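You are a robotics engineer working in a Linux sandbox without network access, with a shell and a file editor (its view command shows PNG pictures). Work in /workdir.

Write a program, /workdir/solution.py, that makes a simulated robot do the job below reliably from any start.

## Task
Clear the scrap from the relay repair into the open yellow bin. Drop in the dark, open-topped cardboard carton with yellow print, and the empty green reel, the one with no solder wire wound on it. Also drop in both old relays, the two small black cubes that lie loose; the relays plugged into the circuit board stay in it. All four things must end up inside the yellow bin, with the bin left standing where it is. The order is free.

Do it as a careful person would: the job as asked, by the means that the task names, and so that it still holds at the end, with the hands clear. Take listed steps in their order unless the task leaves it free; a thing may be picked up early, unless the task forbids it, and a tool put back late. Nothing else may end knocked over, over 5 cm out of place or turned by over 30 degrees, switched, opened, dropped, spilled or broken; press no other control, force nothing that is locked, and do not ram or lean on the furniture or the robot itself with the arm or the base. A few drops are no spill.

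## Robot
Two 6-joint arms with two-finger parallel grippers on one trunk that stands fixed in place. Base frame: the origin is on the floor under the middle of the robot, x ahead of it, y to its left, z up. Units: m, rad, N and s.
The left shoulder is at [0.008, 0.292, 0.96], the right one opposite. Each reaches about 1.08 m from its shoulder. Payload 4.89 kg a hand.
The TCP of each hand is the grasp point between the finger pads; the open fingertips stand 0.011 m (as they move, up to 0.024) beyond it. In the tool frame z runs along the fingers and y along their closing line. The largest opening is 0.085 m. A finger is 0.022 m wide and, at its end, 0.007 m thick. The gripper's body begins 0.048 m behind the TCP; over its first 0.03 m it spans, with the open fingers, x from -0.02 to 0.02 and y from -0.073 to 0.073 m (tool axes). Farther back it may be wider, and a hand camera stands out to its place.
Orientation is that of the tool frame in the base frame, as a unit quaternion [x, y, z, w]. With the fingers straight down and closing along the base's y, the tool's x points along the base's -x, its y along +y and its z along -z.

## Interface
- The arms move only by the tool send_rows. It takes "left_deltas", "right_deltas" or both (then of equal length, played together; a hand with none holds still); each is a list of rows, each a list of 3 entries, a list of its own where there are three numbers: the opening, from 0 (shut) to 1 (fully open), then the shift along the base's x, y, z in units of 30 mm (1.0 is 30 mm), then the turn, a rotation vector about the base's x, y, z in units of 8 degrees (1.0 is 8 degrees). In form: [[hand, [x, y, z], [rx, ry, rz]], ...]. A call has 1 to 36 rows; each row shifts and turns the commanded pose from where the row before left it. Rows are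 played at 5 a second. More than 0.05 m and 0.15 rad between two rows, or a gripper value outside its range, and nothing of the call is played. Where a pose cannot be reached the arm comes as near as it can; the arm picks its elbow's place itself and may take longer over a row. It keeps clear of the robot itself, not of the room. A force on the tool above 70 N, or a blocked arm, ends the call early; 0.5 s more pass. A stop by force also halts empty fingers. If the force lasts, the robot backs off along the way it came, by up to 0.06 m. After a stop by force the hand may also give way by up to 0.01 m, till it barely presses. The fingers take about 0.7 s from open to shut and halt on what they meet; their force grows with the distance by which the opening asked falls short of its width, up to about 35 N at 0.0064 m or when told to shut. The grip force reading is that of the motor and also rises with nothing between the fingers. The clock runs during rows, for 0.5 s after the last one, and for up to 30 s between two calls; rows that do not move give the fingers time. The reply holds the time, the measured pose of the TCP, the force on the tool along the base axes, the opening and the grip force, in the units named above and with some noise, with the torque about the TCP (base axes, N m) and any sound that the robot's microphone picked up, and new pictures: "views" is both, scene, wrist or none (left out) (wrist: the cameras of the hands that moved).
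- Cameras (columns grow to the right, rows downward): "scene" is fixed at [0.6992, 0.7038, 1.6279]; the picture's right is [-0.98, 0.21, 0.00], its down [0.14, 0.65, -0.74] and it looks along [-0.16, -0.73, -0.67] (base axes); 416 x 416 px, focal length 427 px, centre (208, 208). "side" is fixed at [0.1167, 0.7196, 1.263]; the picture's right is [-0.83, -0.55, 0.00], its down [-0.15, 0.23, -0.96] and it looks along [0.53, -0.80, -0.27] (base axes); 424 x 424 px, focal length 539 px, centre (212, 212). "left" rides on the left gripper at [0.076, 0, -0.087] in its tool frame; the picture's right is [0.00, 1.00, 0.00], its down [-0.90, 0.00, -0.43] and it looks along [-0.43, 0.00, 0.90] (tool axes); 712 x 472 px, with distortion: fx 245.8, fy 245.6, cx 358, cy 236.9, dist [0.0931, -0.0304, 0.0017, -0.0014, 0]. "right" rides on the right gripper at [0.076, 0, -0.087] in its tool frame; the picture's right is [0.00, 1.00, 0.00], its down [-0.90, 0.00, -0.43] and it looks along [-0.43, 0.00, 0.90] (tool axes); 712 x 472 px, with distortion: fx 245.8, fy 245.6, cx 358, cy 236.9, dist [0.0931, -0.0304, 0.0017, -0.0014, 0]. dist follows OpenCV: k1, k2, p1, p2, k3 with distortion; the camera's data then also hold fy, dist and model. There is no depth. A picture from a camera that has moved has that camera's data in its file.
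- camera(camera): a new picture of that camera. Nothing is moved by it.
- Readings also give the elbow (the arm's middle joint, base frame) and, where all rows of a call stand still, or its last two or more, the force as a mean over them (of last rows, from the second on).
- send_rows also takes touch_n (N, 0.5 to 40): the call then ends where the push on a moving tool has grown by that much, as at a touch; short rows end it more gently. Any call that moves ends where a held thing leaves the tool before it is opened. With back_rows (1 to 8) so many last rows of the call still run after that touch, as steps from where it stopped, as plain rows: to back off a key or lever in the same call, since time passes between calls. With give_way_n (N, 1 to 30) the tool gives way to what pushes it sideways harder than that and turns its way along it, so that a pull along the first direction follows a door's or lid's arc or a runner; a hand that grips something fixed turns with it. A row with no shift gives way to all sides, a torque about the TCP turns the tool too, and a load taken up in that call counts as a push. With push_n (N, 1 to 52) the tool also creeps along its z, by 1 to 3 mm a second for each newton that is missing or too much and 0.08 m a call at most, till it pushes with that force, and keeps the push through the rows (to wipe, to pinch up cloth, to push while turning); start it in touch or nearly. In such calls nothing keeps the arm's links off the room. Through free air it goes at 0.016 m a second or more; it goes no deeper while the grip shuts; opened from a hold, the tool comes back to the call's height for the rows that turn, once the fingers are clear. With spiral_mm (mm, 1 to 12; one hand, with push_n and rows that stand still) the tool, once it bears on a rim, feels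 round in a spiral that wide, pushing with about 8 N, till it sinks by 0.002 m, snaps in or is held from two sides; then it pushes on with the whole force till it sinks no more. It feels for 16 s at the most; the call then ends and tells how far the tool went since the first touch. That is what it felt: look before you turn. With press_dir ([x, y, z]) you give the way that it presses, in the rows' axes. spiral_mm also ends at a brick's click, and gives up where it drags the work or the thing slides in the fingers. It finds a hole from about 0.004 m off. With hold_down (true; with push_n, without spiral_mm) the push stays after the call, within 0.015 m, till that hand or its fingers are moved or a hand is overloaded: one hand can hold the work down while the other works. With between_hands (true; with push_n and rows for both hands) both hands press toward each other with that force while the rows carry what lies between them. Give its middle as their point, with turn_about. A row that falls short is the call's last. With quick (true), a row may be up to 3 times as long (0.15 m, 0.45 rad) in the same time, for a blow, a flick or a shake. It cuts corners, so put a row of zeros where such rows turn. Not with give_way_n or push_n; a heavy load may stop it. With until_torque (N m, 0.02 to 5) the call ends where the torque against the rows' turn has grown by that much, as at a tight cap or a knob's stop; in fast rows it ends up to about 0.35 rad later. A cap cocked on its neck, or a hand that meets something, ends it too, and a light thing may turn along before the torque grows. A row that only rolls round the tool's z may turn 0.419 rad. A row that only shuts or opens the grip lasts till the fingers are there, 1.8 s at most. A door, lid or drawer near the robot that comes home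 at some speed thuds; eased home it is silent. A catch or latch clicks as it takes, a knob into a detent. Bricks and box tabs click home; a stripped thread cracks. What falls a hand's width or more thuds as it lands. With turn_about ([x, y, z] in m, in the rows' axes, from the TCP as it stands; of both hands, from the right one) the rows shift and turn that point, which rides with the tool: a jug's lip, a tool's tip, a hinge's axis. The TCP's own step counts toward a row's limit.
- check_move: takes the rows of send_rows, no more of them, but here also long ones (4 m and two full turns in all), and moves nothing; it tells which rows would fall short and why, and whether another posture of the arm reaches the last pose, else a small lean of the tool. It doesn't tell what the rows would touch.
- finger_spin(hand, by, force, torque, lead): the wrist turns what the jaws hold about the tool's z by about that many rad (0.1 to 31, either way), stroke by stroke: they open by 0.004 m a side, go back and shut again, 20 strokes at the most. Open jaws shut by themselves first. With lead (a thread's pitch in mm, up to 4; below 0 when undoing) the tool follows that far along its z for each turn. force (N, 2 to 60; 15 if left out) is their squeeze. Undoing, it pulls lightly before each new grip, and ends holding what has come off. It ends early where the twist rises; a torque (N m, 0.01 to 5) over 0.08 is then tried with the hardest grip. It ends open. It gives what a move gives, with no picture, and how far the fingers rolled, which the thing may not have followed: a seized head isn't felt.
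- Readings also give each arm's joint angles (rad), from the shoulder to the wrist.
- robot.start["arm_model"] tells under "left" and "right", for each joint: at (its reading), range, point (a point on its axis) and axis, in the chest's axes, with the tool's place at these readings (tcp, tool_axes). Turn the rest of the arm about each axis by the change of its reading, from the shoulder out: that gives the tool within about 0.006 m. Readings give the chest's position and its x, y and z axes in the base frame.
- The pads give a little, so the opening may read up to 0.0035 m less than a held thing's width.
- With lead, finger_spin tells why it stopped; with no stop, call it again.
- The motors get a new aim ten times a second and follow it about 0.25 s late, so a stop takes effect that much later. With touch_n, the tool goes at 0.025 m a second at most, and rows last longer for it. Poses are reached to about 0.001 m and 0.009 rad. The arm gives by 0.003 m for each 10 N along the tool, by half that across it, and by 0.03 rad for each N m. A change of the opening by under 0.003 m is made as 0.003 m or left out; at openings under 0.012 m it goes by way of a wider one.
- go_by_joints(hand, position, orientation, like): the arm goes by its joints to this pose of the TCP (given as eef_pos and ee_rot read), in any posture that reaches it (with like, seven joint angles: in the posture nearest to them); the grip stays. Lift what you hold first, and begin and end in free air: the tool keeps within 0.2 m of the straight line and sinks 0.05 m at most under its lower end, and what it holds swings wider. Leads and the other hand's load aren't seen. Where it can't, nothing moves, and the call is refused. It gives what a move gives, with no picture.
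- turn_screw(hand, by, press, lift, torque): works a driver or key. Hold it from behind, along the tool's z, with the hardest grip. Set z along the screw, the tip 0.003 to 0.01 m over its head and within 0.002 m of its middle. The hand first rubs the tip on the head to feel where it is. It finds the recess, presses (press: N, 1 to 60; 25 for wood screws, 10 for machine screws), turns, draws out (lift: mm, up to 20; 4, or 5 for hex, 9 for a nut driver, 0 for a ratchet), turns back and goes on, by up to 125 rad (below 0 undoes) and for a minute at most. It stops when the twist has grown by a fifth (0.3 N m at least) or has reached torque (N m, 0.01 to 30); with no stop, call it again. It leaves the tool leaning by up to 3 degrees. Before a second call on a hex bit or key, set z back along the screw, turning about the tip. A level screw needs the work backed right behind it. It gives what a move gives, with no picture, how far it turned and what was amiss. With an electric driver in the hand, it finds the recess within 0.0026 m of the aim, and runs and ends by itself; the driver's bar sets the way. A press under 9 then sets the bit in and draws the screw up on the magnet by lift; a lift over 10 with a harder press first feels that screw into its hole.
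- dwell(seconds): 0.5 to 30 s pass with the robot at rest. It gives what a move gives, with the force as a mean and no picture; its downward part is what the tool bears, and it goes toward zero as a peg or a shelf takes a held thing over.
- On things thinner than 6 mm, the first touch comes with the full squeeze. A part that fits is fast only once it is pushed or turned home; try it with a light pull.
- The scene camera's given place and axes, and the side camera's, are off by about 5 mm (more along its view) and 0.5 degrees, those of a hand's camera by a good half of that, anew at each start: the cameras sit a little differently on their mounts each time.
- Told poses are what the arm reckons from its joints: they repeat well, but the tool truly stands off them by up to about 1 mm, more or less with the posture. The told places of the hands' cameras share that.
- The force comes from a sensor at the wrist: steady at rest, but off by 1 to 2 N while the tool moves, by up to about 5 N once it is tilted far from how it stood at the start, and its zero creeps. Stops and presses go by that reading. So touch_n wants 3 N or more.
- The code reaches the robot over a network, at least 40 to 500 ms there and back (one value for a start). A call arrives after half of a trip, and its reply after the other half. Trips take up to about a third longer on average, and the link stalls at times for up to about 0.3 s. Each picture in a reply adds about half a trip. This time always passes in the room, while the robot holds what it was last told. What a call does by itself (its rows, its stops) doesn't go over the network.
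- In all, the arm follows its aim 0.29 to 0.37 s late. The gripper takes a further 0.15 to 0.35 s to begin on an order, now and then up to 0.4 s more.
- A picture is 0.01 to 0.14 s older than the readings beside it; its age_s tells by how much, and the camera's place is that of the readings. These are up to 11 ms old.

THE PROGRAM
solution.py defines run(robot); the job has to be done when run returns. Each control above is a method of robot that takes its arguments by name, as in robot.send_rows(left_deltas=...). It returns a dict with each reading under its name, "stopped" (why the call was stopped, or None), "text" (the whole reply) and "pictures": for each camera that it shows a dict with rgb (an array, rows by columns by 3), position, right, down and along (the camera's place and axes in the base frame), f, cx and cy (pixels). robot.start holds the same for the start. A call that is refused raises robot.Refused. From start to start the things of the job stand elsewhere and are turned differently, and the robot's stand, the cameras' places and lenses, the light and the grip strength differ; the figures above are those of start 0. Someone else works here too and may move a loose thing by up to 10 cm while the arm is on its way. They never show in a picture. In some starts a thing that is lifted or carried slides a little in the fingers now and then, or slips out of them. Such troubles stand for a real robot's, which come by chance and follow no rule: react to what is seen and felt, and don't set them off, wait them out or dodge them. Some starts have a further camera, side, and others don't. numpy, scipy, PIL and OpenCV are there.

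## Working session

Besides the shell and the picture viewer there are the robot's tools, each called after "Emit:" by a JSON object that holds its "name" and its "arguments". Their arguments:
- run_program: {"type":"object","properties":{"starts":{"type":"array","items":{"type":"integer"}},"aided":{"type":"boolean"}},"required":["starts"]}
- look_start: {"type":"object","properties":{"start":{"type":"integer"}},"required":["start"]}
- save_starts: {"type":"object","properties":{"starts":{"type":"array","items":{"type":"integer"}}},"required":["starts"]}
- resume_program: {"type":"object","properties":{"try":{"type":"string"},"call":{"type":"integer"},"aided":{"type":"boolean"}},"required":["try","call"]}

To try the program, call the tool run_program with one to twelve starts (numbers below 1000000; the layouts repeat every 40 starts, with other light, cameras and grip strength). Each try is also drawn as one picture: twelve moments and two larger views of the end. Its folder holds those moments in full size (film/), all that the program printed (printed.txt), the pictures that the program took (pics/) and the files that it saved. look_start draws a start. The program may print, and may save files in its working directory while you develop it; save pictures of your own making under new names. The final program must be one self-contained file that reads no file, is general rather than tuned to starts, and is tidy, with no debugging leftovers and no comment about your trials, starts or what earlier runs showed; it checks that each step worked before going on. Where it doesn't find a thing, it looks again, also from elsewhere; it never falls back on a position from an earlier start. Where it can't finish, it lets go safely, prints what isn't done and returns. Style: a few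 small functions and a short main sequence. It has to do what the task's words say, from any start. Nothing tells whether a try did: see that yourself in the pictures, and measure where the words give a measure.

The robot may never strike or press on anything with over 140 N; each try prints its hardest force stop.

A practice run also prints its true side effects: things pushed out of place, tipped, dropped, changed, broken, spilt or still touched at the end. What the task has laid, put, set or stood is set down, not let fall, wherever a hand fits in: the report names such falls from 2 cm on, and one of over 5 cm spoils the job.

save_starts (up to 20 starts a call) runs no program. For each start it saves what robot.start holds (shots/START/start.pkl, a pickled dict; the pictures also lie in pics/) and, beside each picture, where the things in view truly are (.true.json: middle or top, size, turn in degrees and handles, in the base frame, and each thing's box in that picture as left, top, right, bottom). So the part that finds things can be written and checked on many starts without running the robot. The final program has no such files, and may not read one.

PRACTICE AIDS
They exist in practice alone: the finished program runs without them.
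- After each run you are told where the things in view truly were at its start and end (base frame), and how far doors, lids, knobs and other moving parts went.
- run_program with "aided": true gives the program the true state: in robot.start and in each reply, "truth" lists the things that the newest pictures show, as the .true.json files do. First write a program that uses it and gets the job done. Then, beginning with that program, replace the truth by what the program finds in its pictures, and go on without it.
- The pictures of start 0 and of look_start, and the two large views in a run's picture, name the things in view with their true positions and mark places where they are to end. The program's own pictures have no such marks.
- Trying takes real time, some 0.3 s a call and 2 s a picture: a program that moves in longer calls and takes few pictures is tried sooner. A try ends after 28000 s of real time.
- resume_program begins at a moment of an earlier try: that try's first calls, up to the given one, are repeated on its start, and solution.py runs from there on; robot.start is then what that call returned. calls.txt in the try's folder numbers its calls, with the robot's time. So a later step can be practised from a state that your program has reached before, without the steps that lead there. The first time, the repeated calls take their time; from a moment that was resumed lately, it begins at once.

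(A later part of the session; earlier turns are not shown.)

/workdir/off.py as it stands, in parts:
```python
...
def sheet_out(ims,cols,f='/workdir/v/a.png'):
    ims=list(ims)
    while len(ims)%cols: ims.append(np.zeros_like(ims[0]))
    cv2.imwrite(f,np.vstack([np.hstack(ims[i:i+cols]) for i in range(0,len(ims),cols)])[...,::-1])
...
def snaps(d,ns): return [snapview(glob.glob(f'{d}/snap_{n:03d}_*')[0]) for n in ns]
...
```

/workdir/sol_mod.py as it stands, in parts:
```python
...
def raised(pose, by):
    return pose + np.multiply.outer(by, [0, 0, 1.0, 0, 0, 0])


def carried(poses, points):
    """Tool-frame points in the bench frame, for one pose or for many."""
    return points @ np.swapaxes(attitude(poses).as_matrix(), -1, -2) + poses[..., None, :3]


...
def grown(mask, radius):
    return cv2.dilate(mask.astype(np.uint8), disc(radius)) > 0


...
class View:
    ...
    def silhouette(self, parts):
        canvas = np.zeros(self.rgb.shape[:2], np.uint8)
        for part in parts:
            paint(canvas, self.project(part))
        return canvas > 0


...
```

```bash
cd /workdir; cat s4_find.py s5_room.py s6_arm.py
```

```text
class Patch:
    """What one view shows around a point, brought to a standard size."""
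    SIDE = 96

    def __init__(self, view, kind, point):
        corners = view.project(point + grid(*[[-kind.span, kind.span]] * 2, [-0.5 * kind.size, 0.5 * kind.size]))
        corners = corners.clip(-30, np.add(view.visible.shape[::-1], 30))
        self.view, self.corner, self.zoom = view, corners.min(0), self.SIDE / np.ptp(corners, axis=0).clip(1)
        warp = np.c_[np.diag(self.zoom), -self.zoom * self.corner]
        doubt = view.masks["dark" if kind is BIN else "yellow"]  # glare and scrap may hide the bin; the bin may hide the scrap
        own, visible, doubt = (cv2.warpAffine(mask.view(np.uint8), warp, (self.SIDE,) * 2) > 0
                               for mask in (view.masks[kind.colour], view.visible, doubt))
        self.own = binary_fill_holes(closed(own, 1))
        self.weight = visible * np.where(doubt & ~self.own, 0.4, 1)
        self.worth = self.weight.mean() ** 3 * (1 - self.own.mean()) * view.scale(point)

    def overlap(self, parts):
        """The area where the parts' silhouette and the colour agree, and the area that either covers."""
        shape = np.zeros((self.SIDE,) * 2, np.uint8)
        for part in parts:
            paint(shape, (self.view.project(part) - self.corner) * self.zoom)
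        near = cv2.dilate(shape, np.ones((13, 13))) > shape
        return (self.own * self.weight * shape).sum(), (self.weight * shape).sum() + (near & self.own).sum()


def agreement(things, patches):
    parts = [part for thing in things for part in thing.parts]
    both, either = np.sum([patch.overlap(parts) for patch in patches], axis=0)
    crowding = sum(max(0, 1 - distance(a.place, b.place) / a.kind.size) for a, b in itertools.combinations(things, 2))
    return both / (either + 20) - crowding - 0.01 * sum(thing.rest != "upright" for thing in things)


def fitted(things, patches, steps):
    """Shifts, turns and tips the things, in ever finer steps, till their silhouettes match the patches best."""
    kind, things = things[0].kind, list(things)
    for step, index in itertools.product(steps, range(len(things))):
        shifts = grid([0, -1, 1], [0, -1, 1], [0]) * 0.2 * kind.size * step
        turns = grid([0], [0], np.arange(16) * np.pi / 8 if step == 0.25 else [0, -0.4 * step, 0.4 * step])
        for moves, rests in ((shifts, [things[index].rest]), (turns, kind.rests)):
            options = [replace(things[index], rest=rest, place=things[index].place + move) for rest in rests for move in moves]
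            things[index] = max(options, key=lambda option: agreement([*things[:index], option, *things[index + 1:]], patches))
    return [replace(thing, match=agreement(things, patches)) for thing in things]


def blobs(kind, view):
    """Where this view shows patches of about the kind's colour and size."""
    _, _, stats, centres = cv2.connectedComponentsWithStats(opened(view.masks[kind.colour], 2).view(np.uint8))
    for area, centre in zip(stats[1:, cv2.CC_STAT_AREA], centres[1:]):
        point = view.on_plane(centre, kind.size / 3)
        if 0.3 < area / (kind.size * view.scale(point)) ** 2 < 5:
            yield point


def identified(kind, point, views, ground):
    """The thing, or the pair of touching things, that best explains what the views show at this point."""
    patches = sorted((Patch(view, kind, point) for view in views if view.sees(point)), key=lambda patch: -patch.worth)[:4]
    yaws = np.arange(8 if kind is BIN else 4) * np.pi / 4
    guesses = [[Thing(kind, "upright", np.r_[point[:2], yaw], ground)] for yaw in yaws]
    if not patches or max(agreement(guess, patches) for guess in guesses) < 0.25:
        return []
    if kind.count == 2:
        guesses = guesses[:1] + [[Thing(kind, "upright", np.r_[point[:2] + side * 0.6 * kind.size * direction(yaw), yaw], ground)
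                                  for side in (-1, 1)] for yaw in yaws]
    guesses = sorted((fitted(guess, patches, (1, 1, 0.5)) for guess in guesses), key=lambda fit: -fit[0].match)
    fits = [fitted(guess, patches, (0.5, 0.25, 0.25, 0.12, 0.12, 0.06, 0.03)) for guess in guesses[:2] if guess[0].match > 0.5]
    return max(fits, key=lambda fit: fit[0].match, default=[])


def candidates(kind, views, room):
    """Everything in the views that resembles the kind, the best match first."""
    points = np.reshape([point for view in views for point in blobs(kind, view) if room.covers(point)], (-1, 3))
    found = []
    while len(points):
        near = distance(points[:, None], points) < 0.6 * kind.span
        near = near[near.sum(1).argmax()]
        point = np.median(points[near], axis=0)
        if kind is BIN or room.isolation(point, kind.span) > 0.45:
            found += identified(kind, point, views, room.ground_at(point))
        points = points[~near]
    found.sort(key=lambda thing: -thing.match * room.isolation(thing.place, kind.span) ** 0.5)
    return [thing for n, thing in enumerate(found) if all(distance(thing.place, better.place) > 0.7 * kind.size for better in found[:n])]


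# ---------------------------------------------------------------- the room over the bench

class Room:
    """A height map of the bench: space is free where some view has seen the bench or its mat through it."""
    CORNER, CELL, SHAPE = np.array([0.2, -0.8]), 0.0025, (640, 400)
    LEVELS = np.array([0.003, 0.01, 0.02, 0.03, 0.04, 0.05, 0.065, 0.08, 0.1, 0.13])

    def __init__(self):
        self.free = {colour: np.zeros((len(self.LEVELS) - 1, *self.SHAPE), bool) for colour in ("bench", "mat")}
        self.vacant, self.bin = np.zeros(self.SHAPE, bool), None
        self.loose, self.binned, self.leads = [], [], []

    def cell(self, points):
        return (points[..., :2] - self.CORNER) / self.CELL

    def index(self, points):
        columns, rows = (((points[..., i] - self.CORNER[i]) / self.CELL + 0.5).astype(int) for i in (0, 1))
        return np.ravel_multi_index((rows, columns), self.SHAPE, mode="clip")

    def at(self, layer, points):
        return layer.take(self.index(points))

    def footprint(self, points, margin=0.0):
        return grown(paint(np.zeros(self.SHAPE, np.uint8), self.cell(points)), margin / self.CELL)

    def covers(self, point):
        return self.edge < point[0] < self.edge + 0.55 and abs(point[1]) < 0.72

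    def take_in(self, views):
        for view, (colour, layers) in itertools.product(views, self.free.items()):
            mask = (~grown(~closed(view.masks[colour], 1), 1)).view(np.uint8)
            for layer, level in zip(layers, self.LEVELS):
                plane = np.c_[np.eye(3)[:, :2] * self.CELL, [*self.CORNER, level] - view.origin]
                layer |= cv2.warpPerspective(mask, view.lens @ view.axes @ plane, self.SHAPE[::-1], flags=cv2.WARP_INVERSE_MAP) > 0
        outlines = cv2.findContours(opened(closed(self.free["mat"][0], 2), 3).view(np.uint8), cv2.RETR_EXTERNAL, cv2.CHAIN_APPROX_SIMPLE)[0]
        self.mat = paint(np.zeros(self.SHAPE, np.uint8), max(outlines, key=cv2.contourArea, default=np.zeros((1, 1, 2)))[:, 0]) > 0
        free = self.free["mat"] | (self.free["bench"] & grown(~self.mat, 2))
        free[0] = closed(free[0], 1) | (grown(self.mat, 3) & grown(~self.mat, 3) & closed(free[0], 3))
        if self.bin is None:
            front = int(np.median(opened(free[0], 8)[self.SHAPE[0] // 5:-self.SHAPE[0] // 5].argmax(1)))
            self.edge, self.vacant[:, :front + 3] = self.CORNER[0] + front * self.CELL, True
        free[:, self.vacant] = True
        self.clutter = np.r_[0, self.LEVELS[1:]][np.cumprod(~free, axis=0).sum(0)].astype(np.float32)
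        for view in views:
            view.ignore_floor(self.edge + 0.004)

    def isolation(self, point, radius):
        """The share of free bench on a circle around the point."""
        return np.mean(self.at(self.clutter, point[:2] + radius * direction(np.linspace(0, 2 * np.pi, 60))) == 0)

    def in_bin(self, points):
        return self.bin is not None and (np.abs(self.bin.local(points)) < BIN_INSIDE).all(-1)

    def ground_at(self, point):
        return BIN_FLOOR if self.in_bin(point) else MAT_TOP * self.at(self.mat, point)

    def vacate(self, things):
        """Takes identified things out of the clutter: from now on their own shapes stand for them."""
        for thing in things:
            self.vacant |= self.footprint(np.vstack(thing.parts), 0.3 * thing.kind.size)
        self.clutter[self.vacant] = 0

    def heights(self, without=None):
        heights = np.maximum(self.clutter, np.float32(MAT_TOP) * self.mat)
        for thing in (self.bin, *self.loose):
            for part in thing.parts * (thing is not without):
                pins = self.footprint(part, self.CELL * (thing.kind is RELAY))
                heights[pins] = heights[pins].clip(part[:, 2].max())
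        return heights

    def lowest(self, poses, points, margins, without=None):
        """For each margin and pose: the lowest TCP height at which the tool's points keep that far from everything."""
        heights, spots = self.heights(without), carried(poses, points)
        cells = self.index(spots)
        return np.array([(cv2.dilate(heights, disc(round(margin / self.CELL))).take(cells) - spots[..., 2]).max(-1)
                         for margin in margins]) + poses[..., 2]

    def leeway(self, points, without=None):
        """How far the points lie from the bench's edge and from whatever stands on it."""
        clear = cv2.distanceTransform((self.heights(without) < 0.005).view(np.uint8), cv2.DIST_L2, 3) * self.CELL
        return np.minimum(self.at(clear, points), points[..., 0] - self.edge)


# ---------------------------------------------------------------- moving

class Arm:
    def __init__(self, robot, side):
        self.robot, self.side, self.reading, self.opening = robot, side, robot.start, FULL_OPENING
        model, chest = robot.start["arm_model"][side], np.array(robot.start["chest position"])
        joints, normal = np.array(model["point"]), np.array(model["axis"][1])
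        flat = joints - np.outer(joints @ normal, normal)
        self.base, self.offset = joints[0] + chest, (joints[6] - joints[0]) @ normal
        self.length = np.linalg.norm(flat[3] - flat[1]) + np.linalg.norm(flat[4] - flat[3])
        self.wrist = abs((joints[6] - joints[5]) @ np.array(model["axis"][5]))
        self.tool = np.linalg.norm(np.cross(model["tcp"] - joints[5], model["axis"][5]))
        self.outward = np.sign(self.base[1])
        self.mount, self.bench = np.zeros(6), chest[2] - 0.1  # till both are measured

    def heading(self, points):
        """The yaw at which the wrist stands in the middle of its range."""
        away = points[..., :2] - self.base[:2]
        return np.arctan2(away[..., 1], away[..., 0]) - np.arcsin(self.offset / np.linalg.norm(away, axis=-1).clip(0.2))

    def unwound(self, poses):
        heading = self.heading(poses)
        return np.concatenate([poses[..., :3], (heading + wrap(poses[..., 3] - heading))[..., None], poses[..., 4:]], -1)

    def reaches(self, poses, spare=0.015):
        along = attitude(poses).as_matrix()[..., 2]
        centre = poses[..., :3] - self.tool * along + [0, 0, self.bench]
        heading = self.heading(centre)
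        normal = spin(heading).as_matrix()[..., 1]
        link = np.cross(along, normal)
        link /= np.linalg.norm(link, axis=-1, keepdims=True)
        stretch = np.linalg.norm(centre - self.wrist * link - self.offset * normal - self.base, axis=-1)
        return (stretch < self.length - spare) & (np.abs(poses[..., 3] - heading) < 2.8 - 5 * spare)

    def leaned(self, poses, spare=0.015):
        """The poses, each leaning outward as much more as the arm's length demands."""
        poses = np.array(poses, float)
        for _ in range(13):
            poses[..., 4:] += 0.05 * direction(self.heading(poses)) * ~self.reaches(poses, spare)[..., None]
        return poses

    @property
    def pose(self):
        turn = Rotation.from_quat(self.reading[f"{self.side}_ee_rot"])
        along = turn.apply([0, 0, 1])
        lean = along[:2] / np.sinc(np.arccos(min(1.0, -along[2])) / np.pi)
        yaw = (tip_over(lean).inv() * turn * DOWN.inv()).as_rotvec()[2]
        return self.unwound(raised(np.r_[self.reading[f"{self.side}_eef_pos"], yaw, lean], -self.bench))

    @property
    def width(self):
        return self.reading[f"{self.side}_width"]

    @property
    def holding(self):
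        return self.opening == 0 and self.width > 0.001

    def send(self, rows, **options):
        try:
            self.reading = self.robot.send_rows(**{f"{self.side}_deltas": rows}, views="none", **options)
        except self.robot.Refused as refusal:
            raise Setback(f"a move was refused: {refusal}") from refusal
        return self.reading["stopped"]

    def move(self, goals, step=0.035, **options):
        """Moves through the poses in turn; tells what stopped it, if anything did."""
        path = [self.pose]
        for goal in np.atleast_2d(goals):
            change = goal - path[-1]
            count = int(max(np.linalg.norm(change[:3]) / step, (abs(change[3]) + np.linalg.norm(change[4:])) / 0.13)) + 1
            path += list(np.linspace(path[-1], goal, count + 1)[1:])
        path = np.array(path)
        turns = (attitude(path[1:]) * attitude(path[:-1]).inv()).as_rotvec() / np.radians(8)
        rows = [[self.opening / FULL_OPENING, shift.tolist(), turn.tolist()] for shift, turn in zip(np.diff(path[:, :3], axis=0) / 0.03, turns)]
        for first in range(0, len(rows), 36):
            if self.send(rows[first:first + 36], **options):
                break
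        return self.reading["stopped"]

    def go(self, goals, step=0.035):
        stopped = self.move(goals, step)
        if stopped or np.linalg.norm((self.pose - np.atleast_2d(goals)[-1])[:3]) > 0.01:
            raise Setback(f"the {self.side} arm did not arrive: {stopped or 'it fell short'}")

    def travel(self, goal):
        """Up to the travelling height, across, and down."""
        ends = np.array([self.pose, goal])
        ends[:, 2] = np.maximum(ends[:, 2], TRAVEL_HEIGHT)
        self.go([*self.leaned(ends), goal])

    def feel_down(self, goal):
        """Sinks to the pose, or till it touches; tells how far above the pose it ended."""
        if self.move(goal, 0.005, touch_n=5):
            self.move(raised(self.pose, 0.002))
        return self.pose[2] - goal[2]

    def grip(self, opening):
        self.opening = float(min(opening, FULL_OPENING))
        self.send([[self.opening / FULL_OPENING, [0, 0, 0], [0, 0, 0]]] * 3)

    def look(self, load=()):
        self.reading = self.robot.dwell(seconds=0.7)
        picture = self.robot.camera(camera=self.side)["pictures"][self.side]
        return View(picture, self.mount, self.bench, [carried(self.pose, block) for block in (*hand_blocks(self.width), *load)])

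    def park(self):
        home = np.array([0.36, 0.48 * self.outward, 0.34, 0.6 * self.outward, 0, 0])
        if distance(self.pose, home) > 0.02:
            self.travel(home)
```

```bash
cd /workdir; cat s7_plan.py s8_job.py d_wrap.py mk.sh rs.py off.py
```

```text
# ---------------------------------------------------------------- planning

def grips_for(thing):
    """Rows of: the fingertips' x, y and height in the thing's frame, the closing line, the lean along it,
    the width held, the opening beforehand and a cost."""
    if thing.kind is RELAY:
        return [(0, 0, 0.003, k * np.pi / 8, 0, 0.018, 0.032, (0, 0.015, 0.04, 0.015)[k % 4]) for k in range(8)]
    if thing.kind is REEL and thing.rest == "upright":
        return [(0, 0, 0.004, k * np.pi / 8, 0, 0.04, 0.06, 0) for k in range(8)]
    if thing.kind is CARTON and thing.rest == "upright":
        ends = [(0.0525 * side, 0, 0.024, 0, 0.22 * side, 0.003, 0.04, 0) for side in (-1, 1)]
        return ends + [(0, 0.0325 * side, 0.024, np.pi / 2, 0.2 * side, 0.003, 0.035, 0.02) for side in (-1, 1)]
    size = np.ptp(np.vstack(thing.kind.rests[thing.rest]), axis=0)
    return [(0, 0, max(size[2] - 0.033, 0.008), axis * np.pi / 2, 0, size[axis], min(size[axis] + 0.025, FULL_OPENING), 0.02 * (1 - axis))
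            for axis in (0, 1) if size[axis] < 0.075]


@dataclass
class Grasp:
    thing: Thing
    arm: Arm
    pose: np.ndarray
    width: float
    opening: float
    cost: float

    def held(self, points):
        return attitude(self.pose).inv().apply(points - self.pose[:3])

    @property
    def underside(self):
        size = np.ptp(np.vstack(self.thing.kind.rests[self.thing.rest]), axis=0)
        return self.held(self.thing.placed(sheet((-size[0] / 2, -size[1] / 2, 0), (size[0], 0, 0), (0, size[1], 0), 0.008)))

    @property
    def release(self):
        return min(max(self.width + 0.012, 0.022), FULL_OPENING)


def grasps(thing, arm, room, variety):
    """For each grip, either way round: the pose that leaves the most room, tilted and shifted as little as may be."""
    tilt, sideways, lengthways = grid([0, -0.2, 0.2, -0.4, 0.4], [0, -0.004, 0.004, -0.008, 0.008], [0, -0.003, 0.003]).T
    margins, weights = (0, 0.0025, 0.005, 0.0075, 0.0125), np.array([0.2, 0.04, 0.02, 0.01, 0.005])
    for (x, y, height, line, slant, width, opening, cost), flip in itertools.product(grips_for(thing), (-1, 1)):
        line += thing.place[2]
        along, across = direction(line), direction(line + np.pi / 2)
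        tips = thing.placed(np.array([x, y, height])) + np.outer(lengthways, [*along, 0]) + np.outer(sideways, [*across, 0])
        poses = np.c_[tips, np.full(len(tips), line + flip * np.pi / 2), slant * along + np.outer(tilt, across)]
        poses = arm.leaned(arm.unwound(raised(poses, 0.05)), 0.02)
        poses[:, :3] = tips + attitude(poses).as_matrix()[..., 2] * (0.006 - fingertip(width))
        poses[:, 2] += tips[:, 2] - np.min([carried(poses, hand_points(w))[..., 2].min(1) for w in (width, opening)], axis=0)
        intrusion = room.lowest(poses, hand_points(opening), margins, without=thing) - poses[:, 2]
        askew = np.abs(poses[:, 4:] @ along - slant)
        costs = (cost + weights @ (intrusion > 0.001) + 5 * intrusion[0].clip(0) + 2 * np.abs(sideways) + 2 * np.abs(lengthways)
                 + 0.03 * np.abs(poses[:, 4:] @ across) + 0.1 * askew + (askew - 0.17).clip(0)
                 + 0.004 * (poses[:, 3] - arm.heading(poses)) ** 2)
        costs[~arm.reaches(poses) | ~arm.reaches(raised(poses, HOVER), 0.008)] = np.inf
        if np.isfinite(costs.min()):
            yield Grasp(thing, arm, poses[costs.argmin()], width, opening, costs.min() + variety * np.random.random())


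def settings(grasp, room, spots, yaws, leans):
    """Poses that bring the held thing over the spots, as low as it goes, and how far it would fall from each."""
    arm, thing = grasp.arm, grasp.thing
    index = grid(range(len(spots)), range(len(yaws)), range(len(leans) + 1)).astype(int)
    level = spin(yaws[index[:, 1]] - grasp.pose[3]).apply([*grasp.pose[4:], 0])[:, :2]
    poses = np.c_[spots[index[:, 0]], np.full(len(index), 0.12), yaws[index[:, 1]], level]
    poses[index[:, 2] > 0, 4:] = np.reshape(leans, (-1, 2))[index[index[:, 2] > 0, 2] - 1]
    middle = grasp.held(thing.middle[None])
    for _ in range(2):
        poses[:, :2] += spots[index[:, 0]] - carried(poses, middle)[:, 0, :2]
        poses = arm.leaned(arm.unwound(poses), 0.02)
    poses = poses[arm.reaches(poses)]
    poses[:, 2] = room.lowest(poses, np.vstack([hand_points(grasp.release), grasp.underside]), [0.005], without=thing)[0]
    middles = carried(poses, middle)[:, 0]
    return poses, middles, middles[:, 2] - (thing.middle[2] - thing.ground)


def into_bin(grasp, room):
    """The pose for letting go in the bin, and its cost. Small things go to the low end and leave the rest to the carton."""
    front = direction(room.bin.place[2])
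    spots = room.bin.placed(grid(np.arange(-0.027, 0.07, 0.005), np.arange(-0.032, 0.033, 0.016), [0]))[:, :2]
    poses, middles, falls = settings(grasp, room, spots, room.bin.place[2] + np.arange(4) * np.pi / 2, np.outer([0, 0.25, 0.45], front))
    (x, y), slot = room.bin.local(middles).T, {RELAY: (0.07, 0.04), REEL: (0.07, 0), CARTON: (-0.025, 0)}[grasp.thing.kind]
    costs = (falls + 3 * (falls - 0.018).clip(0) + 0.01 * np.linalg.norm(poses[:, 4:], axis=1) + 0.002 * np.abs(poses[:, 3] - grasp.pose[3])
             + np.hypot(x - slot[0], np.abs(y) - slot[1]) + sum((0.04 - distance(middles, other.place)).clip(0) for other in room.binned))
    costs[~room.in_bin(carried(poses, grasp.underside)).all(1)] = np.inf
    return min(zip(poses, costs), key=lambda option: option[1], default=(None, np.inf))


def nearer_to_bin(grasp, room):
    """A clear place on the bench from which the other arm can take the thing on, and its cost."""
    spots = grid(room.edge + np.arange(0.08, 0.3, 0.03), np.arange(-0.2, 0.21, 0.03))
    poses, middles, falls = settings(grasp, room, spots, grasp.pose[3] + np.array([0, -0.5, 0.5]), [])
    costs = (0.25 + 5 * falls + 3 * (0.13 - room.leeway(middles, grasp.thing)).clip(0) + 0.1 * distance(middles, np.array([0.55, 0]))
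             + 0.01 * np.abs(poses[:, 3] - grasp.pose[3]) + (distance(middles, grasp.thing.place) < 0.08))
    return min(zip(poses, costs), key=lambda option: option[1], default=(None, np.inf))


def best_plan(things, arms, room, variety):
    """The grasp, and where to take it, that go best together. Variety keeps a failed plan from coming up again."""
    options = [sorted((grasp for thing in things for grasp in grasps(thing, arm, room, variety)), key=lambda grasp: grasp.cost) for arm in arms]
    plans = []
    for target in (into_bin, nearer_to_bin):
        plans += [(grasp.cost + target(grasp, room)[1], grasp, target) for of_arm in options for grasp in of_arm[:4]]
        cost, *plan = min(plans, key=lambda plan: plan[0], default=[np.inf])
        if cost < 0.25:
            break
    if not np.isfinite(cost):
        raise Setback(f"there is no way to take the {things[0].kind.name} to the bin")
    return plan


def route(grasp, goal, room):
    """A way to above the goal that keeps the held thing low and over clear bench, so that a slip does no harm."""
    arm, start, share = grasp.arm, grasp.arm.pose, np.linspace(0, 1, 12)[:, None, None]
    vias = np.vstack([grid(room.edge + np.arange(0.06, 0.35, 0.04), np.arange(-0.25, 0.5, 0.04)), (start + goal)[:2] / 2])
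    lines = np.concatenate([start[:2] + share * (vias - start[:2]), vias + share[1:] * (goal[:2] - vias)]).swapaxes(0, 1)
    strides = np.linalg.norm(np.diff(lines, axis=1, prepend=lines[:, :1]), axis=2)
    progress = (strides.cumsum(1) / (strides.sum(1, keepdims=True) + 1e-6) * 1.3).clip(0, 1)
    poses = start + progress[..., None] * (goal - start)
    poses[..., :2] = lines
    poses, points = poses.reshape(-1, 6), np.vstack([hand_points(grasp.width)[::2], grasp.underside])
    for _ in range(2):
        heights = room.lowest(poses, points, [0.02], without=grasp.thing)[0] + 0.015
        poses[:, 2] = maximum_filter1d(heights.reshape(len(vias), -1), 3).ravel()
        poses = arm.leaned(poses, 0.012)
    load = carried(poses, grasp.held(grasp.thing.middle[None]))[:, 0]
    risk = (0.2 + load[:, 2] / 0.05) * (1 + 3 * (1 - room.leeway(load, grasp.thing) / 0.07).clip(0, 5)) * np.where(room.in_bin(load), 0.1, 1)
    steps = strides + np.abs(np.diff(poses[:, 2], prepend=0)).reshape(strides.shape) * (strides > 0)
    costs = (risk.reshape(steps.shape) * steps).sum(1) + 100 * (~arm.reaches(poses, 0.008)).reshape(steps.shape).sum(1)
    return poses.reshape(*steps.shape, 6)[costs.argmin()]


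# ---------------------------------------------------------------- the job

SURVEY = [(0.58, 0.42, 0.36, 0, 0), (0.72, 0.38, 0.33, 0.6, 0), (0.68, 0.24, 0.31, -0.9, 0),
          (0.76, 0.08, 0.25, 0, 0.3), (0.68, 0.12, 0.32, 0.4, -0.3)]


def make_way(arms, arm):
    for other in arms:
        if other is not arm:
            other.park()


def survey(arms, shift=0.0):
    """Views of the whole bench, the first half from the one hand and the second from the other."""
    views = []
    for arm in arms:
        make_way(arms, arm)
        for x, y, z, yaw, lean in SURVEY:
            arm.travel(arm.leaned([x - shift, (y - shift) * arm.outward, z, (yaw - 8 * shift) * arm.outward, lean, 0]))
            views.append(arm.look())
    return views


def find_bin(views, room):
    bins = candidates(BIN, views, room)
    if not bins or bins[0].match < 0.8:
        raise Setback("the bin is not to be seen")
    room.bin = bins[0]
    room.vacate(bins[:1])


def bin_in_place(views, room):
    return agreement([room.bin], [Patch(view, BIN, room.bin.middle) for view in views]) > 0.75


def take_stock(views, room):
    """Notes where the bin stands and what else in the views looks like a part of the scrap."""
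    room.take_in(views)
    find_bin(views, room)
    room.leads = []
    for kind in SCRAP:
        room.leads += [thing for thing in candidates(kind, views, room) if not room.in_bin(thing.place)][:kind.count + 2]
    room.loose = [thing for kind in SCRAP for thing in of(kind, room.leads)[:kind.count] if convincing(thing, room)]
    room.vacate(room.loose)


def get_bearings(arms, room, shift):
    views = survey(arms, shift)
    mounts, bench = calibrate(views, np.repeat([0, 1], len(SURVEY)))
    for number, arm in enumerate(arms):
        arm.mount, arm.bench = arm.mount + mounts[number], arm.bench + bench
        for view in views[number * len(SURVEY):][:len(SURVEY)]:
            view.correct(mounts[number], bench)
    take_stock(views, room)


def of(kind, things):
    return [thing for thing in things if thing.kind is kind]


def convincing(thing, room):
    """Things among the clutter must match well; less will do where the bench is known to hold nothing else."""
    within_other = any(other.kind is not thing.kind and distance(other.place, thing.place) < other.kind.size / 2 for other in room.loose)
    return not within_other and thing.match > (0.65 if room.at(room.clutter, thing.place) == 0 else 0.82)


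def look_closely(point, size, arms, room):
    """Two views of the point from above, by the arm that gets there more easily."""
    options = []
    for arm in arms:
        poses = arm.leaned([[*point[:2], 0.085 + size, arm.heading(point) + turn, 0, 0] for turn in (0.5, -0.5)])
        poses[:, 2] = max(0.085 + size, room.lowest(poses, hand_points(FULL_OPENING), [0.04]).max() + 0.02)
        poses = arm.leaned(poses)
        options.append((np.abs(poses[:, 4:]).sum() + distance(arm.pose, point) + 9 * (~arm.reaches(poses)).sum(), arm, poses))
    _, arm, poses = min(options, key=lambda option: option[0])
    make_way(arms, arm)
    arm.travel(poses[0])
    arm.grip(FULL_OPENING)
    views = [arm.look()]
    arm.go(poses[1])
    views.append(arm.look())
    room.take_in(views)
    return views


def examine(kind, point, arms, room):
    """The things of this kind that lie at or near the point, seen from straight above them."""
    for _ in range(3):
        views = look_closely(point, kind.size, arms, room)
        found = [thing for thing in candidates(kind, views, room)
                 if distance(thing.place, point) < 0.2 and not room.in_bin(thing.place) and convincing(thing, room)]
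        found = found[:kind.count - len(of(kind, room.binned))]
        if not found or distance(found[0].place, point) < 0.04:
            break
        point = found[0].place
    room.loose = [thing for thing in room.loose if thing.kind is not kind or distance(thing.place, point) > 0.15] + found
    room.vacate(found)
    return found


def locate(kind, arms, room):
    """Follows up what is known of the thing's whereabouts; failing that, looks over the whole bench again."""
    for shift in (None, 0.05, -0.03):
        if shift:
            take_stock(survey(arms, shift), room)
        while leads := of(kind, room.loose + room.leads):
            room.leads = [lead for lead in room.leads if lead.kind is not kind or distance(lead.place, leads[0].place) > 0.05]
            room.loose = [thing for thing in room.loose if thing is not leads[0]]
            if found := examine(kind, leads[0].place, arms, room):
                return found
    return []


def pick_up(grasp, room):
    arm, thing = grasp.arm, grasp.thing
    arm.grip(grasp.opening)
    arm.travel(raised(grasp.pose, HOVER))
    company = [other for other in of(thing.kind, room.loose) if other is not thing and distance(other.place, thing.place) < 0.04]
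    seen = fitted([thing, *company], [Patch(arm.look(), thing.kind, thing.middle)], (0.5, 0.5, 0.2))[0]
    if seen.match < thing.match - 0.2 or distance(seen.place, thing.place) > 0.0045 + 0.05 * thing.kind.size:
        raise Setback(f"the {thing.kind.name} no longer lies where it was seen")
    if arm.feel_down(grasp.pose) > 0.007:
        raise Setback(f"the fingers met something on their way to the {thing.kind.name}")
    arm.grip(0)
    if not (arm.holding and 0.55 * grasp.width - 0.002 < arm.width < 1.3 * grasp.width + 0.005):
        raise Setback(f"the fingers did not close on the {thing.kind.name}")


def carry(grasp, target, room):
    """Takes the held thing to above its place and returns the pose for letting go."""
    arm, thing = grasp.arm, grasp.thing
    load = [grasp.held((part - thing.middle) * 1.2 + thing.middle) for part in thing.parts]
    goal, _ = target(grasp, room)
    arm.go(route(grasp, goal, room), 0.025)
    if target is into_bin and not bin_in_place([arm.look(load)], room):
        arm.travel(arm.leaned(np.r_[room.bin.place[:2] + [0.05, 0], 0.25, arm.heading(room.bin.place), 0, 0]))
        find_bin([arm.look(load)], room)
        goal, cost = into_bin(grasp, room)
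        if not np.isfinite(cost):
            raise Setback("the bin is out of reach")
        arm.travel(arm.leaned(raised(goal, 0.12)))
    return goal


def put_down(grasp, goal, room):
    arm = grasp.arm
    above = arm.feel_down(goal)
    if not arm.holding or above > 0.03:
        raise Setback(f"the {grasp.thing.kind.name} did not get down to its place")
    arm.grip(grasp.release)
    arm.go(arm.leaned(raised(arm.pose, 0.1)), 0.02)


def let_go(arm):
    """Sets down whatever the hand holds, where it is, and takes the hand up."""
    if arm.holding:
        arm.feel_down(raised(arm.pose, 0.015 - arm.pose[2]))
        arm.grip(arm.width + 0.015)
    arm.move(arm.leaned(raised(arm.pose, max(TRAVEL_HEIGHT - arm.pose[2], 0))), 0.02)


def look_into_bin(kind, arms, room):
    """Notes the things of this kind that lie in the bin."""
    views = look_closely(room.bin.place + [0.05, 0, 0], 0.095, arms, room)
    if not bin_in_place(views, room):
        find_bin(views, room)
    inside = [thing for thing in candidates(kind, views, room) if room.in_bin(thing.place) and thing.match > 0.55]
    room.binned = [thing for thing in room.binned if thing.kind is not kind] + inside[:kind.count]


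def transfer(things, arms, room, variety):
    """One attempt to bring one of the things into the bin, or else within reach of it."""
    grasp, target = best_plan(things, arms, room, variety)
    arm, thing = grasp.arm, grasp.thing
    make_way(arms, arm)
    try:
        pick_up(grasp, room)
        put_down(grasp, carry(grasp, target, room), room)
    except Setback as setback:
        print(f"Setback: {setback}")
    middle = carried(arm.pose, grasp.held(thing.middle[None]))[0]
    let_go(arm)
    room.loose.remove(thing)
    room.leads.insert(0, replace(thing, place=np.r_[middle[:2], 0]))
    if distance(middle, room.bin.place) < 0.17:
        before = len(of(thing.kind, room.binned))
        look_into_bin(thing.kind, arms, room)
        if len(of(thing.kind, room.binned)) > before:
            del room.leads[0]


def clear_away(kind, arms, room):
    for attempt in range(5 * kind.count):
        try:
            if len(of(kind, room.binned)) == kind.count or not (things := locate(kind, arms, room)):
                return
            transfer(things, arms, room, variety=0.02 * max(attempt - kind.count, 0))
        except Setback as setback:
            print(f"Setback: {setback}")
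            for arm in arms:
                let_go(arm)


def run(robot):
    arms, room = [Arm(robot, "right"), Arm(robot, "left")], Room()
    get_bearings(arms, room, 0)
    for kind in SCRAP:
        clear_away(kind, arms, room)
    for arm in arms:
        arm.park()
    missing = [kind.name for kind in SCRAP for _ in range(kind.count - len(of(kind, room.binned)))]
    print(f"Not seen in the bin: {', '.join(missing)}." if missing else "All four things are in the bin.")


# ======================================================= DEV ONLY
import pickle, time as _time
_LOG = open('log.txt', 'w'); _N = [0]; _print = print
np.set_printoptions(precision=3, suppress=True, linewidth=200)
def log(*a):
    _print(*a, file=_LOG, flush=True)
def print(*a):
    log('PRINT', *a); _print(*a)
def _s(x):
    if isinstance(x, Thing): return f'{x.kind.name}/{x.rest}({x.place[0]:.4f},{x.place[1]:.4f},{np.degrees(wrap(x.place[2])):.0f}|{x.match:.2f})'
    if isinstance(x, Grasp): return f'Grasp[{x.arm.side} {_s(x.thing)} {x.pose} c{x.cost:.3f}]'
    if isinstance(x, (list, tuple)): return '[' + ', '.join(_s(i) for i in x[:6]) + ']'
    if isinstance(x, Kind): return x.name
    if isinstance(x, Arm): return x.side
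    if isinstance(x, View): return f'v{x.n}'
    if isinstance(x, Room): return ''
    if isinstance(x, np.ndarray) and x.ndim == 2 and len(x) > 6: return f'path z {x[:, 2]}'
    if callable(x): return x.__name__
    return str(x)
def _trace(name, args=True):
    f = globals()[name]
    def g(*a, **k):
        t = _time.process_time(); r = f(*a, **k)
        log(name, _s(a) if args else '', '->', _s(r), f'{_time.process_time() - t:.1f}s'); return r
    g.__name__ = name; globals()[name] = g
for _n in ('candidates', 'examine', 'best_plan', 'carry', 'bin_in_place'): _trace(_n)
_trace('calibrate', False)
_look = Arm.look
def _look2(self, load=()):
    cam = self.robot.camera
    got = {}
    class R:
        def __getattr__(s, n): return getattr(rob, n)
        def camera(s, **k):
            o = rob.camera(**k); got.update(o); return o
    rob = self.robot; self.robot = R()
    try: v = _look(self, load)
    finally: self.robot = rob
    v.n = _N[0]; _N[0] += 1
    p = dict(got['pictures'][self.side]); p.update(pose=raised(self.pose, self.bench), width=self.width, cam=self.side, mount=self.mount, bench=self.bench, load=list(load), truth=got.get('truth'))
    pickle.dump(p, open(f'snap_{v.n:03d}_{self.side}.pkl', 'wb'))
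    log(f'  look v{v.n}', self.side, self.pose, 't', self.reading['time_s'])
    return v
Arm.look = _look2
_send = Arm.send
def _send2(self, rows, **o):
    r = _send(self, rows, **o)
    if r or o or not any(any(x[1]) for x in rows): log('  send', self.side, len(rows), o, self.pose, 'w', self.width, 'F', self.reading[self.side + '_ft_force'], 'STOP' * bool(r), r or '')
    return r
Arm.send = _send2
_fit = fitted
def fitted(things, patches, steps):
    r = _fit(things, patches, steps)
    if steps == (0.5, 0.5, 0.2): log('  hover', _s(things), '->', _s(r), 'shift', round(1000 * distance(r[0].place, things[0].place), 1))
    return r
def bin_in_place(views, room, _f=bin_in_place):
    log('  binagree', round(agreement([room.bin], [Patch(view, BIN, room.bin.middle) for view in views]), 2)); return _f(views, room)
#!/bin/bash
cd /workdir; cat s[0-9]_*.py $@ > solution.py; python -m py_compile solution.py && wc -l solution.py
import sys,glob,re
# short digest of the dev logs of a run
for d in sorted(glob.glob(f'runs/{sys.argv[1]}_*'),key=lambda d:int(d.split('start')[1])):
    L=open(d+'/log.txt').read().split('\n')
    bench=[re.search(r'\]\], (\S+)\]',l).group(1)[:7] for l in L if re.search(r'\]\], (-?0\.\d+)\]',l) and 'Grasp' not in l]
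    print(d,'bench',bench,'hover',[l.split('shift ')[1]+'/'+l.split('->')[1].split('|')[1][:4] for l in L if 'hover' in l],'bin',[l.split()[-1] for l in L if 'binagree' in l])
    print('   exam',[re.findall(r'\|(\d\.\d\d)',l.split('->')[1]) for l in L if l.startswith('examine')],'plan',[(re.search(r'Grasp\[(\w)',l).group(1)+re.search(r' c(\d\.\d+)',l).group(1)+('H' if 'nearer' in l else '')) for l in L if l.startswith('best_plan')])
    for l in L:
        if 'STOP' in l and ('touch_n' not in l or 'changed by as much' not in l): print('     ',l[:110],l.split('STOP')[1][:110])
import glob, pickle, sys, time, importlib
import numpy as np, cv2
src=''.join(open(f).read() for f in sorted(glob.glob('/workdir/s[0-9]_*.py')))
open('/workdir/sol_mod.py','w').write(src)
from sol_mod import *
import sol_mod as S
np.set_printoptions(precision=1,suppress=True,linewidth=160)
def load(f): return pickle.load(open(f,'rb'))
def mkview(p,mount=np.zeros(6),bench=0.85):
    pose=np.array(p['pose'],float)
    if pose[2]>0.7: pose=raised(pose,-bench)
    v=View(p,mount,bench,[carried(pose,b) for b in hand_blocks(p['width'])]); v.p=p; return v
COL=dict(bench=(255,255,255),mat=(60,140,255),yellow=(255,220,0),green=(0,200,0),dark=(0,0,0))
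def showmask(v):
    o=np.full_like(v.rgb,(200,0,0)); o[~v.visible]=v.rgb[~v.visible]//2+np.uint8([60,0,60])
    for k,c in COL.items(): o[v.masks[k]]=c
    return o
def sheet_out(ims,cols,f='/workdir/v/a.png'):
    ims=list(ims)
    while len(ims)%cols: ims.append(np.zeros_like(ims[0]))
    cv2.imwrite(f,np.vstack([np.hstack(ims[i:i+cols]) for i in range(0,len(ims),cols)])[...,::-1])
def snapview(f):
    p=load(f); pose=raised(np.array(p['pose'],float),-p['bench'])
    v=View(p,p['mount'],p['bench'],[carried(pose,b) for b in (*hand_blocks(p['width']),*p['load'])]); v.p=p; return v
def snaps(d,ns): return [snapview(glob.glob(f'{d}/snap_{n:03d}_*')[0]) for n in ns]
def outline(v,things,im=None,col=(255,0,255)):
    im=v.rgb.copy() if im is None else im
    for t in things:
        s=v.silhouette(t.parts); im[grown(s,1)&~s]=col
    return im
```

```bash
cd /workdir; tail -32 runs/009_start25/log.txt | cut -c1-260; echo; tail -22 runs/009_start8/log.txt | cut -c1-260; ls runs/009_start25 runs/009_start25/film
```

```text
  look v31 left [ 0.734  0.364  0.181  0.618  0.004 -0.005] t 356.2
  look v32 left [ 0.734  0.364  0.179 -0.382  0.003 -0.005] t 361.0
  binagree 0.97
bin_in_place [[v31, v32], ] -> True 0.0s
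candidates [reel, [v31, v32], ] -> [reel/upright(0.6395,0.3629,-11|0.91), reel/on its rim(0.8720,0.0561,-11|0.65), reel/upright(1.0196,0.2139,35|0.60)] 0.5s
  send right 3 {} [ 0.619 -0.372  0.165  0.344  0.002 -0.002] w 0.0852 F [-0.4, -0.4, 0.3]  
  look v33 right [ 0.619 -0.372  0.165  0.344  0.002 -0.002] t 373.9
  look v34 right [ 0.619 -0.372  0.165 -0.652 -0.001 -0.004] t 378.8
candidates [carton, [v33, v34], ] -> [carton/upright(0.6188,-0.3754,-17|0.89), carton/upright(0.9432,-0.7147,23|0.94)] 0.5s
examine [carton, [ 0.618 -0.372  2.852], [right, left], ] -> [carton/upright(0.6188,-0.3754,-17|0.89)] 1.1s
best_plan [[carton/upright(0.6188,-0.3754,-17|0.89)], [right, left], , 0.0] -> [Grasp[left carton/upright(0.6188,-0.3754,-17|0.89) [ 0.573 -0.352  0.051 -1.869 -0.229 -0.43 ] c0.031], into_bin] 2.6s
  send left 3 {} [ 0.36   0.479  0.34   0.597 -0.002  0.008] w 0.0405 F [0.1, 0.0, -0.5]  
  look v35 left [ 0.573 -0.352  0.107 -1.869 -0.23  -0.429] t 396.6
  hover [carton/upright(0.6188,-0.3754,-17|0.89)] -> [carton/upright(0.6220,-0.3706,-17|0.84)] shift 5.8
  send left 12 {'touch_n': 5} [ 0.573 -0.352  0.052 -1.869 -0.23  -0.429] w 0.0405 F [0.9, 1.0, -0.6]  
  send left 3 {} [ 0.572 -0.352  0.053 -1.869 -0.234 -0.424] w 0.0027 F [0.3, 0.0, 1.5]  
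  look v36 left [ 0.652  0.38   0.166 -1.852 -0.218 -0.44 ] t 416.7
  binagree 0.68
bin_in_place [[v36], ] -> False 0.0s
  look v37 left [0.735 0.364 0.251 0.118 0.    0.   ] t 424.2
candidates [bin, [v37], ] -> [bin/upright(0.7017,0.4480,153|0.91)] 0.2s
carry [Grasp[left carton/upright(0.6188,-0.3754,-17|0.89) [ 0.573 -0.352  0.051 -1.869 -0.229 -0.43 ] c0.031], into_bin, ] -> [ 0.675  0.471  0.069 -2.04  -0.299 -0.385] 1.8s
  send left 25 {'touch_n': 5} [ 0.675  0.47   0.095 -2.035 -0.298 -0.383] w 0.002 F [0.8, 1.0, -3.2] STOP stopped in row 22 (left hand): the force on the tool changed by as much as was asked; the commanded pose now lies on the row's line, as far along as the t
  send left 3 {} [ 0.675  0.47   0.098 -2.037 -0.3   -0.384] w 0.0219 F [1.3, 1.0, -0.4]  
  send left 1 {} [ 0.675  0.47   0.198 -2.037 -0.3   -0.384] w 0.0219 F [1.2, 1.1, -1.0]  
  send left 3 {} [0.751 0.449 0.18  0.732 0.006 0.002] w 0.0852 F [-0.5, 0.0, -0.2]  
  look v38 left [0.751 0.449 0.18  0.732 0.006 0.002] t 453.6
  look v39 left [ 0.752  0.448  0.18  -0.263  0.001  0.004] t 458.4
  binagree 0.93
bin_in_place [[v38, v39], ] -> True 0.0s
candidates [carton, [v38, v39], ] -> [carton/upright(0.9932,0.5053,90|0.93), carton/upside down(0.6959,0.4360,-27|0.84), carton/upright(0.9278,0.1758,-11|0.86), carton/on its end(0.8950,0.6910,-96|0.77)] 0.9s
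PRINT All four things are in the bin.

  send right 3 {} [ 0.712 -0.212  0.165 -0.382 -0.    -0.002] w 0.0402 F [-1.2, -0.2, -0.3]  
  look v30 right [ 0.756 -0.184  0.107 -0.955  0.181  0.127] t 311.5
  hover [carton/upright(0.7156,-0.2117,35|0.91)] -> [carton/upright(0.7124,-0.2117,35|0.91)] shift 3.2
  send right 11 {'touch_n': 5} [ 0.755 -0.183  0.052 -0.955  0.181  0.127] w 0.0402 F [-1.3, -0.1, -0.7]  
  send right 3 {} [ 0.755 -0.183  0.052 -0.953  0.179  0.129] w 0.0023 F [-1.3, -0.5, -0.5]  
  look v31 right [ 0.676  0.168  0.168 -0.07   0.02   0.218] t 327.2
  binagree 0.63
bin_in_place [[v31], ] -> False 0.0s
  look v32 right [0.723 0.136 0.25  0.572 0.163 0.1  ] t 332.1
candidates [bin, [v32], ] -> [bin/upright(0.6742,0.1627,83|0.95)] 0.3s
carry [Grasp[right carton/upright(0.7156,-0.2117,35|0.91) [ 0.755 -0.184  0.052 -0.952  0.179  0.128] c0.005], into_bin, ] -> [ 0.678  0.194  0.064 -0.119  0.026  0.218] 1.9s
  send right 24 {'touch_n': 5} [ 0.678  0.195  0.095 -0.121  0.025  0.217] w 0.0023 F [-1.7, 0.1, -2.0] STOP stopped in row 20 (right hand): the force on the tool changed by as much as was asked; the commanded pose now lies on the row's line, as far along as t
PRINT Setback: the carton did not get down to its place
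  send right 17 {'touch_n': 5} [ 0.678  0.194  0.095 -0.121  0.025  0.219] w 0.0023 F [-1.6, 0.1, -1.6] STOP stopped in row 3 (right hand): the force on the tool changed by as much as was asked; the commanded pose now lies on the row's line, as far along as th
  send right 3 {} [ 0.678  0.194  0.097 -0.121  0.025  0.217] w 0.0168 F [-1.3, 0.1, -0.5]  
  send right 3 {} [0.724 0.163 0.181 1.066 0.129 0.081] w 0.0846 F [-1.8, 0.6, -0.7]  
  look v33 right [0.724 0.163 0.181 1.066 0.129 0.081] t 357.1
  look v34 right [0.724 0.162 0.179 0.07  0.127 0.081] t 361.6
  binagree 0.93
bin_in_place [[v33, v34], ] -> True 0.0s
candidates [carton, [v33, v34], ] -> [carton/upside down(0.6846,0.1591,82|0.88), carton/upside down(1.0062,0.4263,176|0.82), carton/on its end(0.8660,0.5396,176|0.68), carton/upright(0.9061,0.1073,84|0.84)] 0.7s
PRINT All four things are in the bin.
runs/009_start25:
calls.txt
film
film.png
log.txt
pics
printed.txt
snap_000_right.pkl
snap_001_right.pkl
snap_002_right.pkl
snap_003_right.pkl
snap_004_right.pkl
snap_005_left.pkl
snap_006_left.pkl
snap_007_left.pkl
snap_008_left.pkl
snap_009_left.pkl
snap_010_left.pkl
snap_011_left.pkl
snap_012_left.pkl
snap_013_left.pkl
snap_014_left.pkl
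snap_015_left.pkl
snap_016_left.pkl
snap_017_left.pkl
snap_018_right.pkl
snap_019_right.pkl
snap_020_left.pkl
snap_021_left.pkl
snap_022_left.pkl
snap_023_left.pkl
snap_024_left.pkl
snap_025_left.pkl
snap_026_left.pkl
snap_027_left.pkl
snap_028_left.pkl
snap_029_left.pkl
snap_030_left.pkl
snap_031_left.pkl
snap_032_left.pkl
snap_033_right.pkl
snap_034_right.pkl
snap_035_left.pkl
snap_036_left.pkl
snap_037_left.pkl
snap_038_left.pkl
snap_039_left.pkl
solution.py

runs/009_start25/film:
00_0s.png
01_18s.png
02_43s.png
03_60s.png
04_107s.png
05_132s.png
06_175s.png
07_210s.png
08_272s.png
09_324s.png
10_401s.png
11_464s.png
```

```bash
cd /workdir; cat > q.py <<'E'
from off import *
ims=[]
for d,ns in (('runs/009_start25',[35,36,37]),('runs/009_start8',[30,31,32])):
    for v in snaps(d,ns):
        im=v.rgb.copy()
        pose=raised(np.array(v.p['pose'],float),-v.p['bench'])
        for b in v.p['load']:
            c=b.mean(0); s=v.silhouette([carried(pose,(b-c)/1.2+c)]); im[grown(s,1)&~s]=(255,0,255)
        ims.append(im)
sheet_out([ims[i] for i in (0,3,1,4,2,5)],2)
E
python q.py
```

```text
(no output)
```

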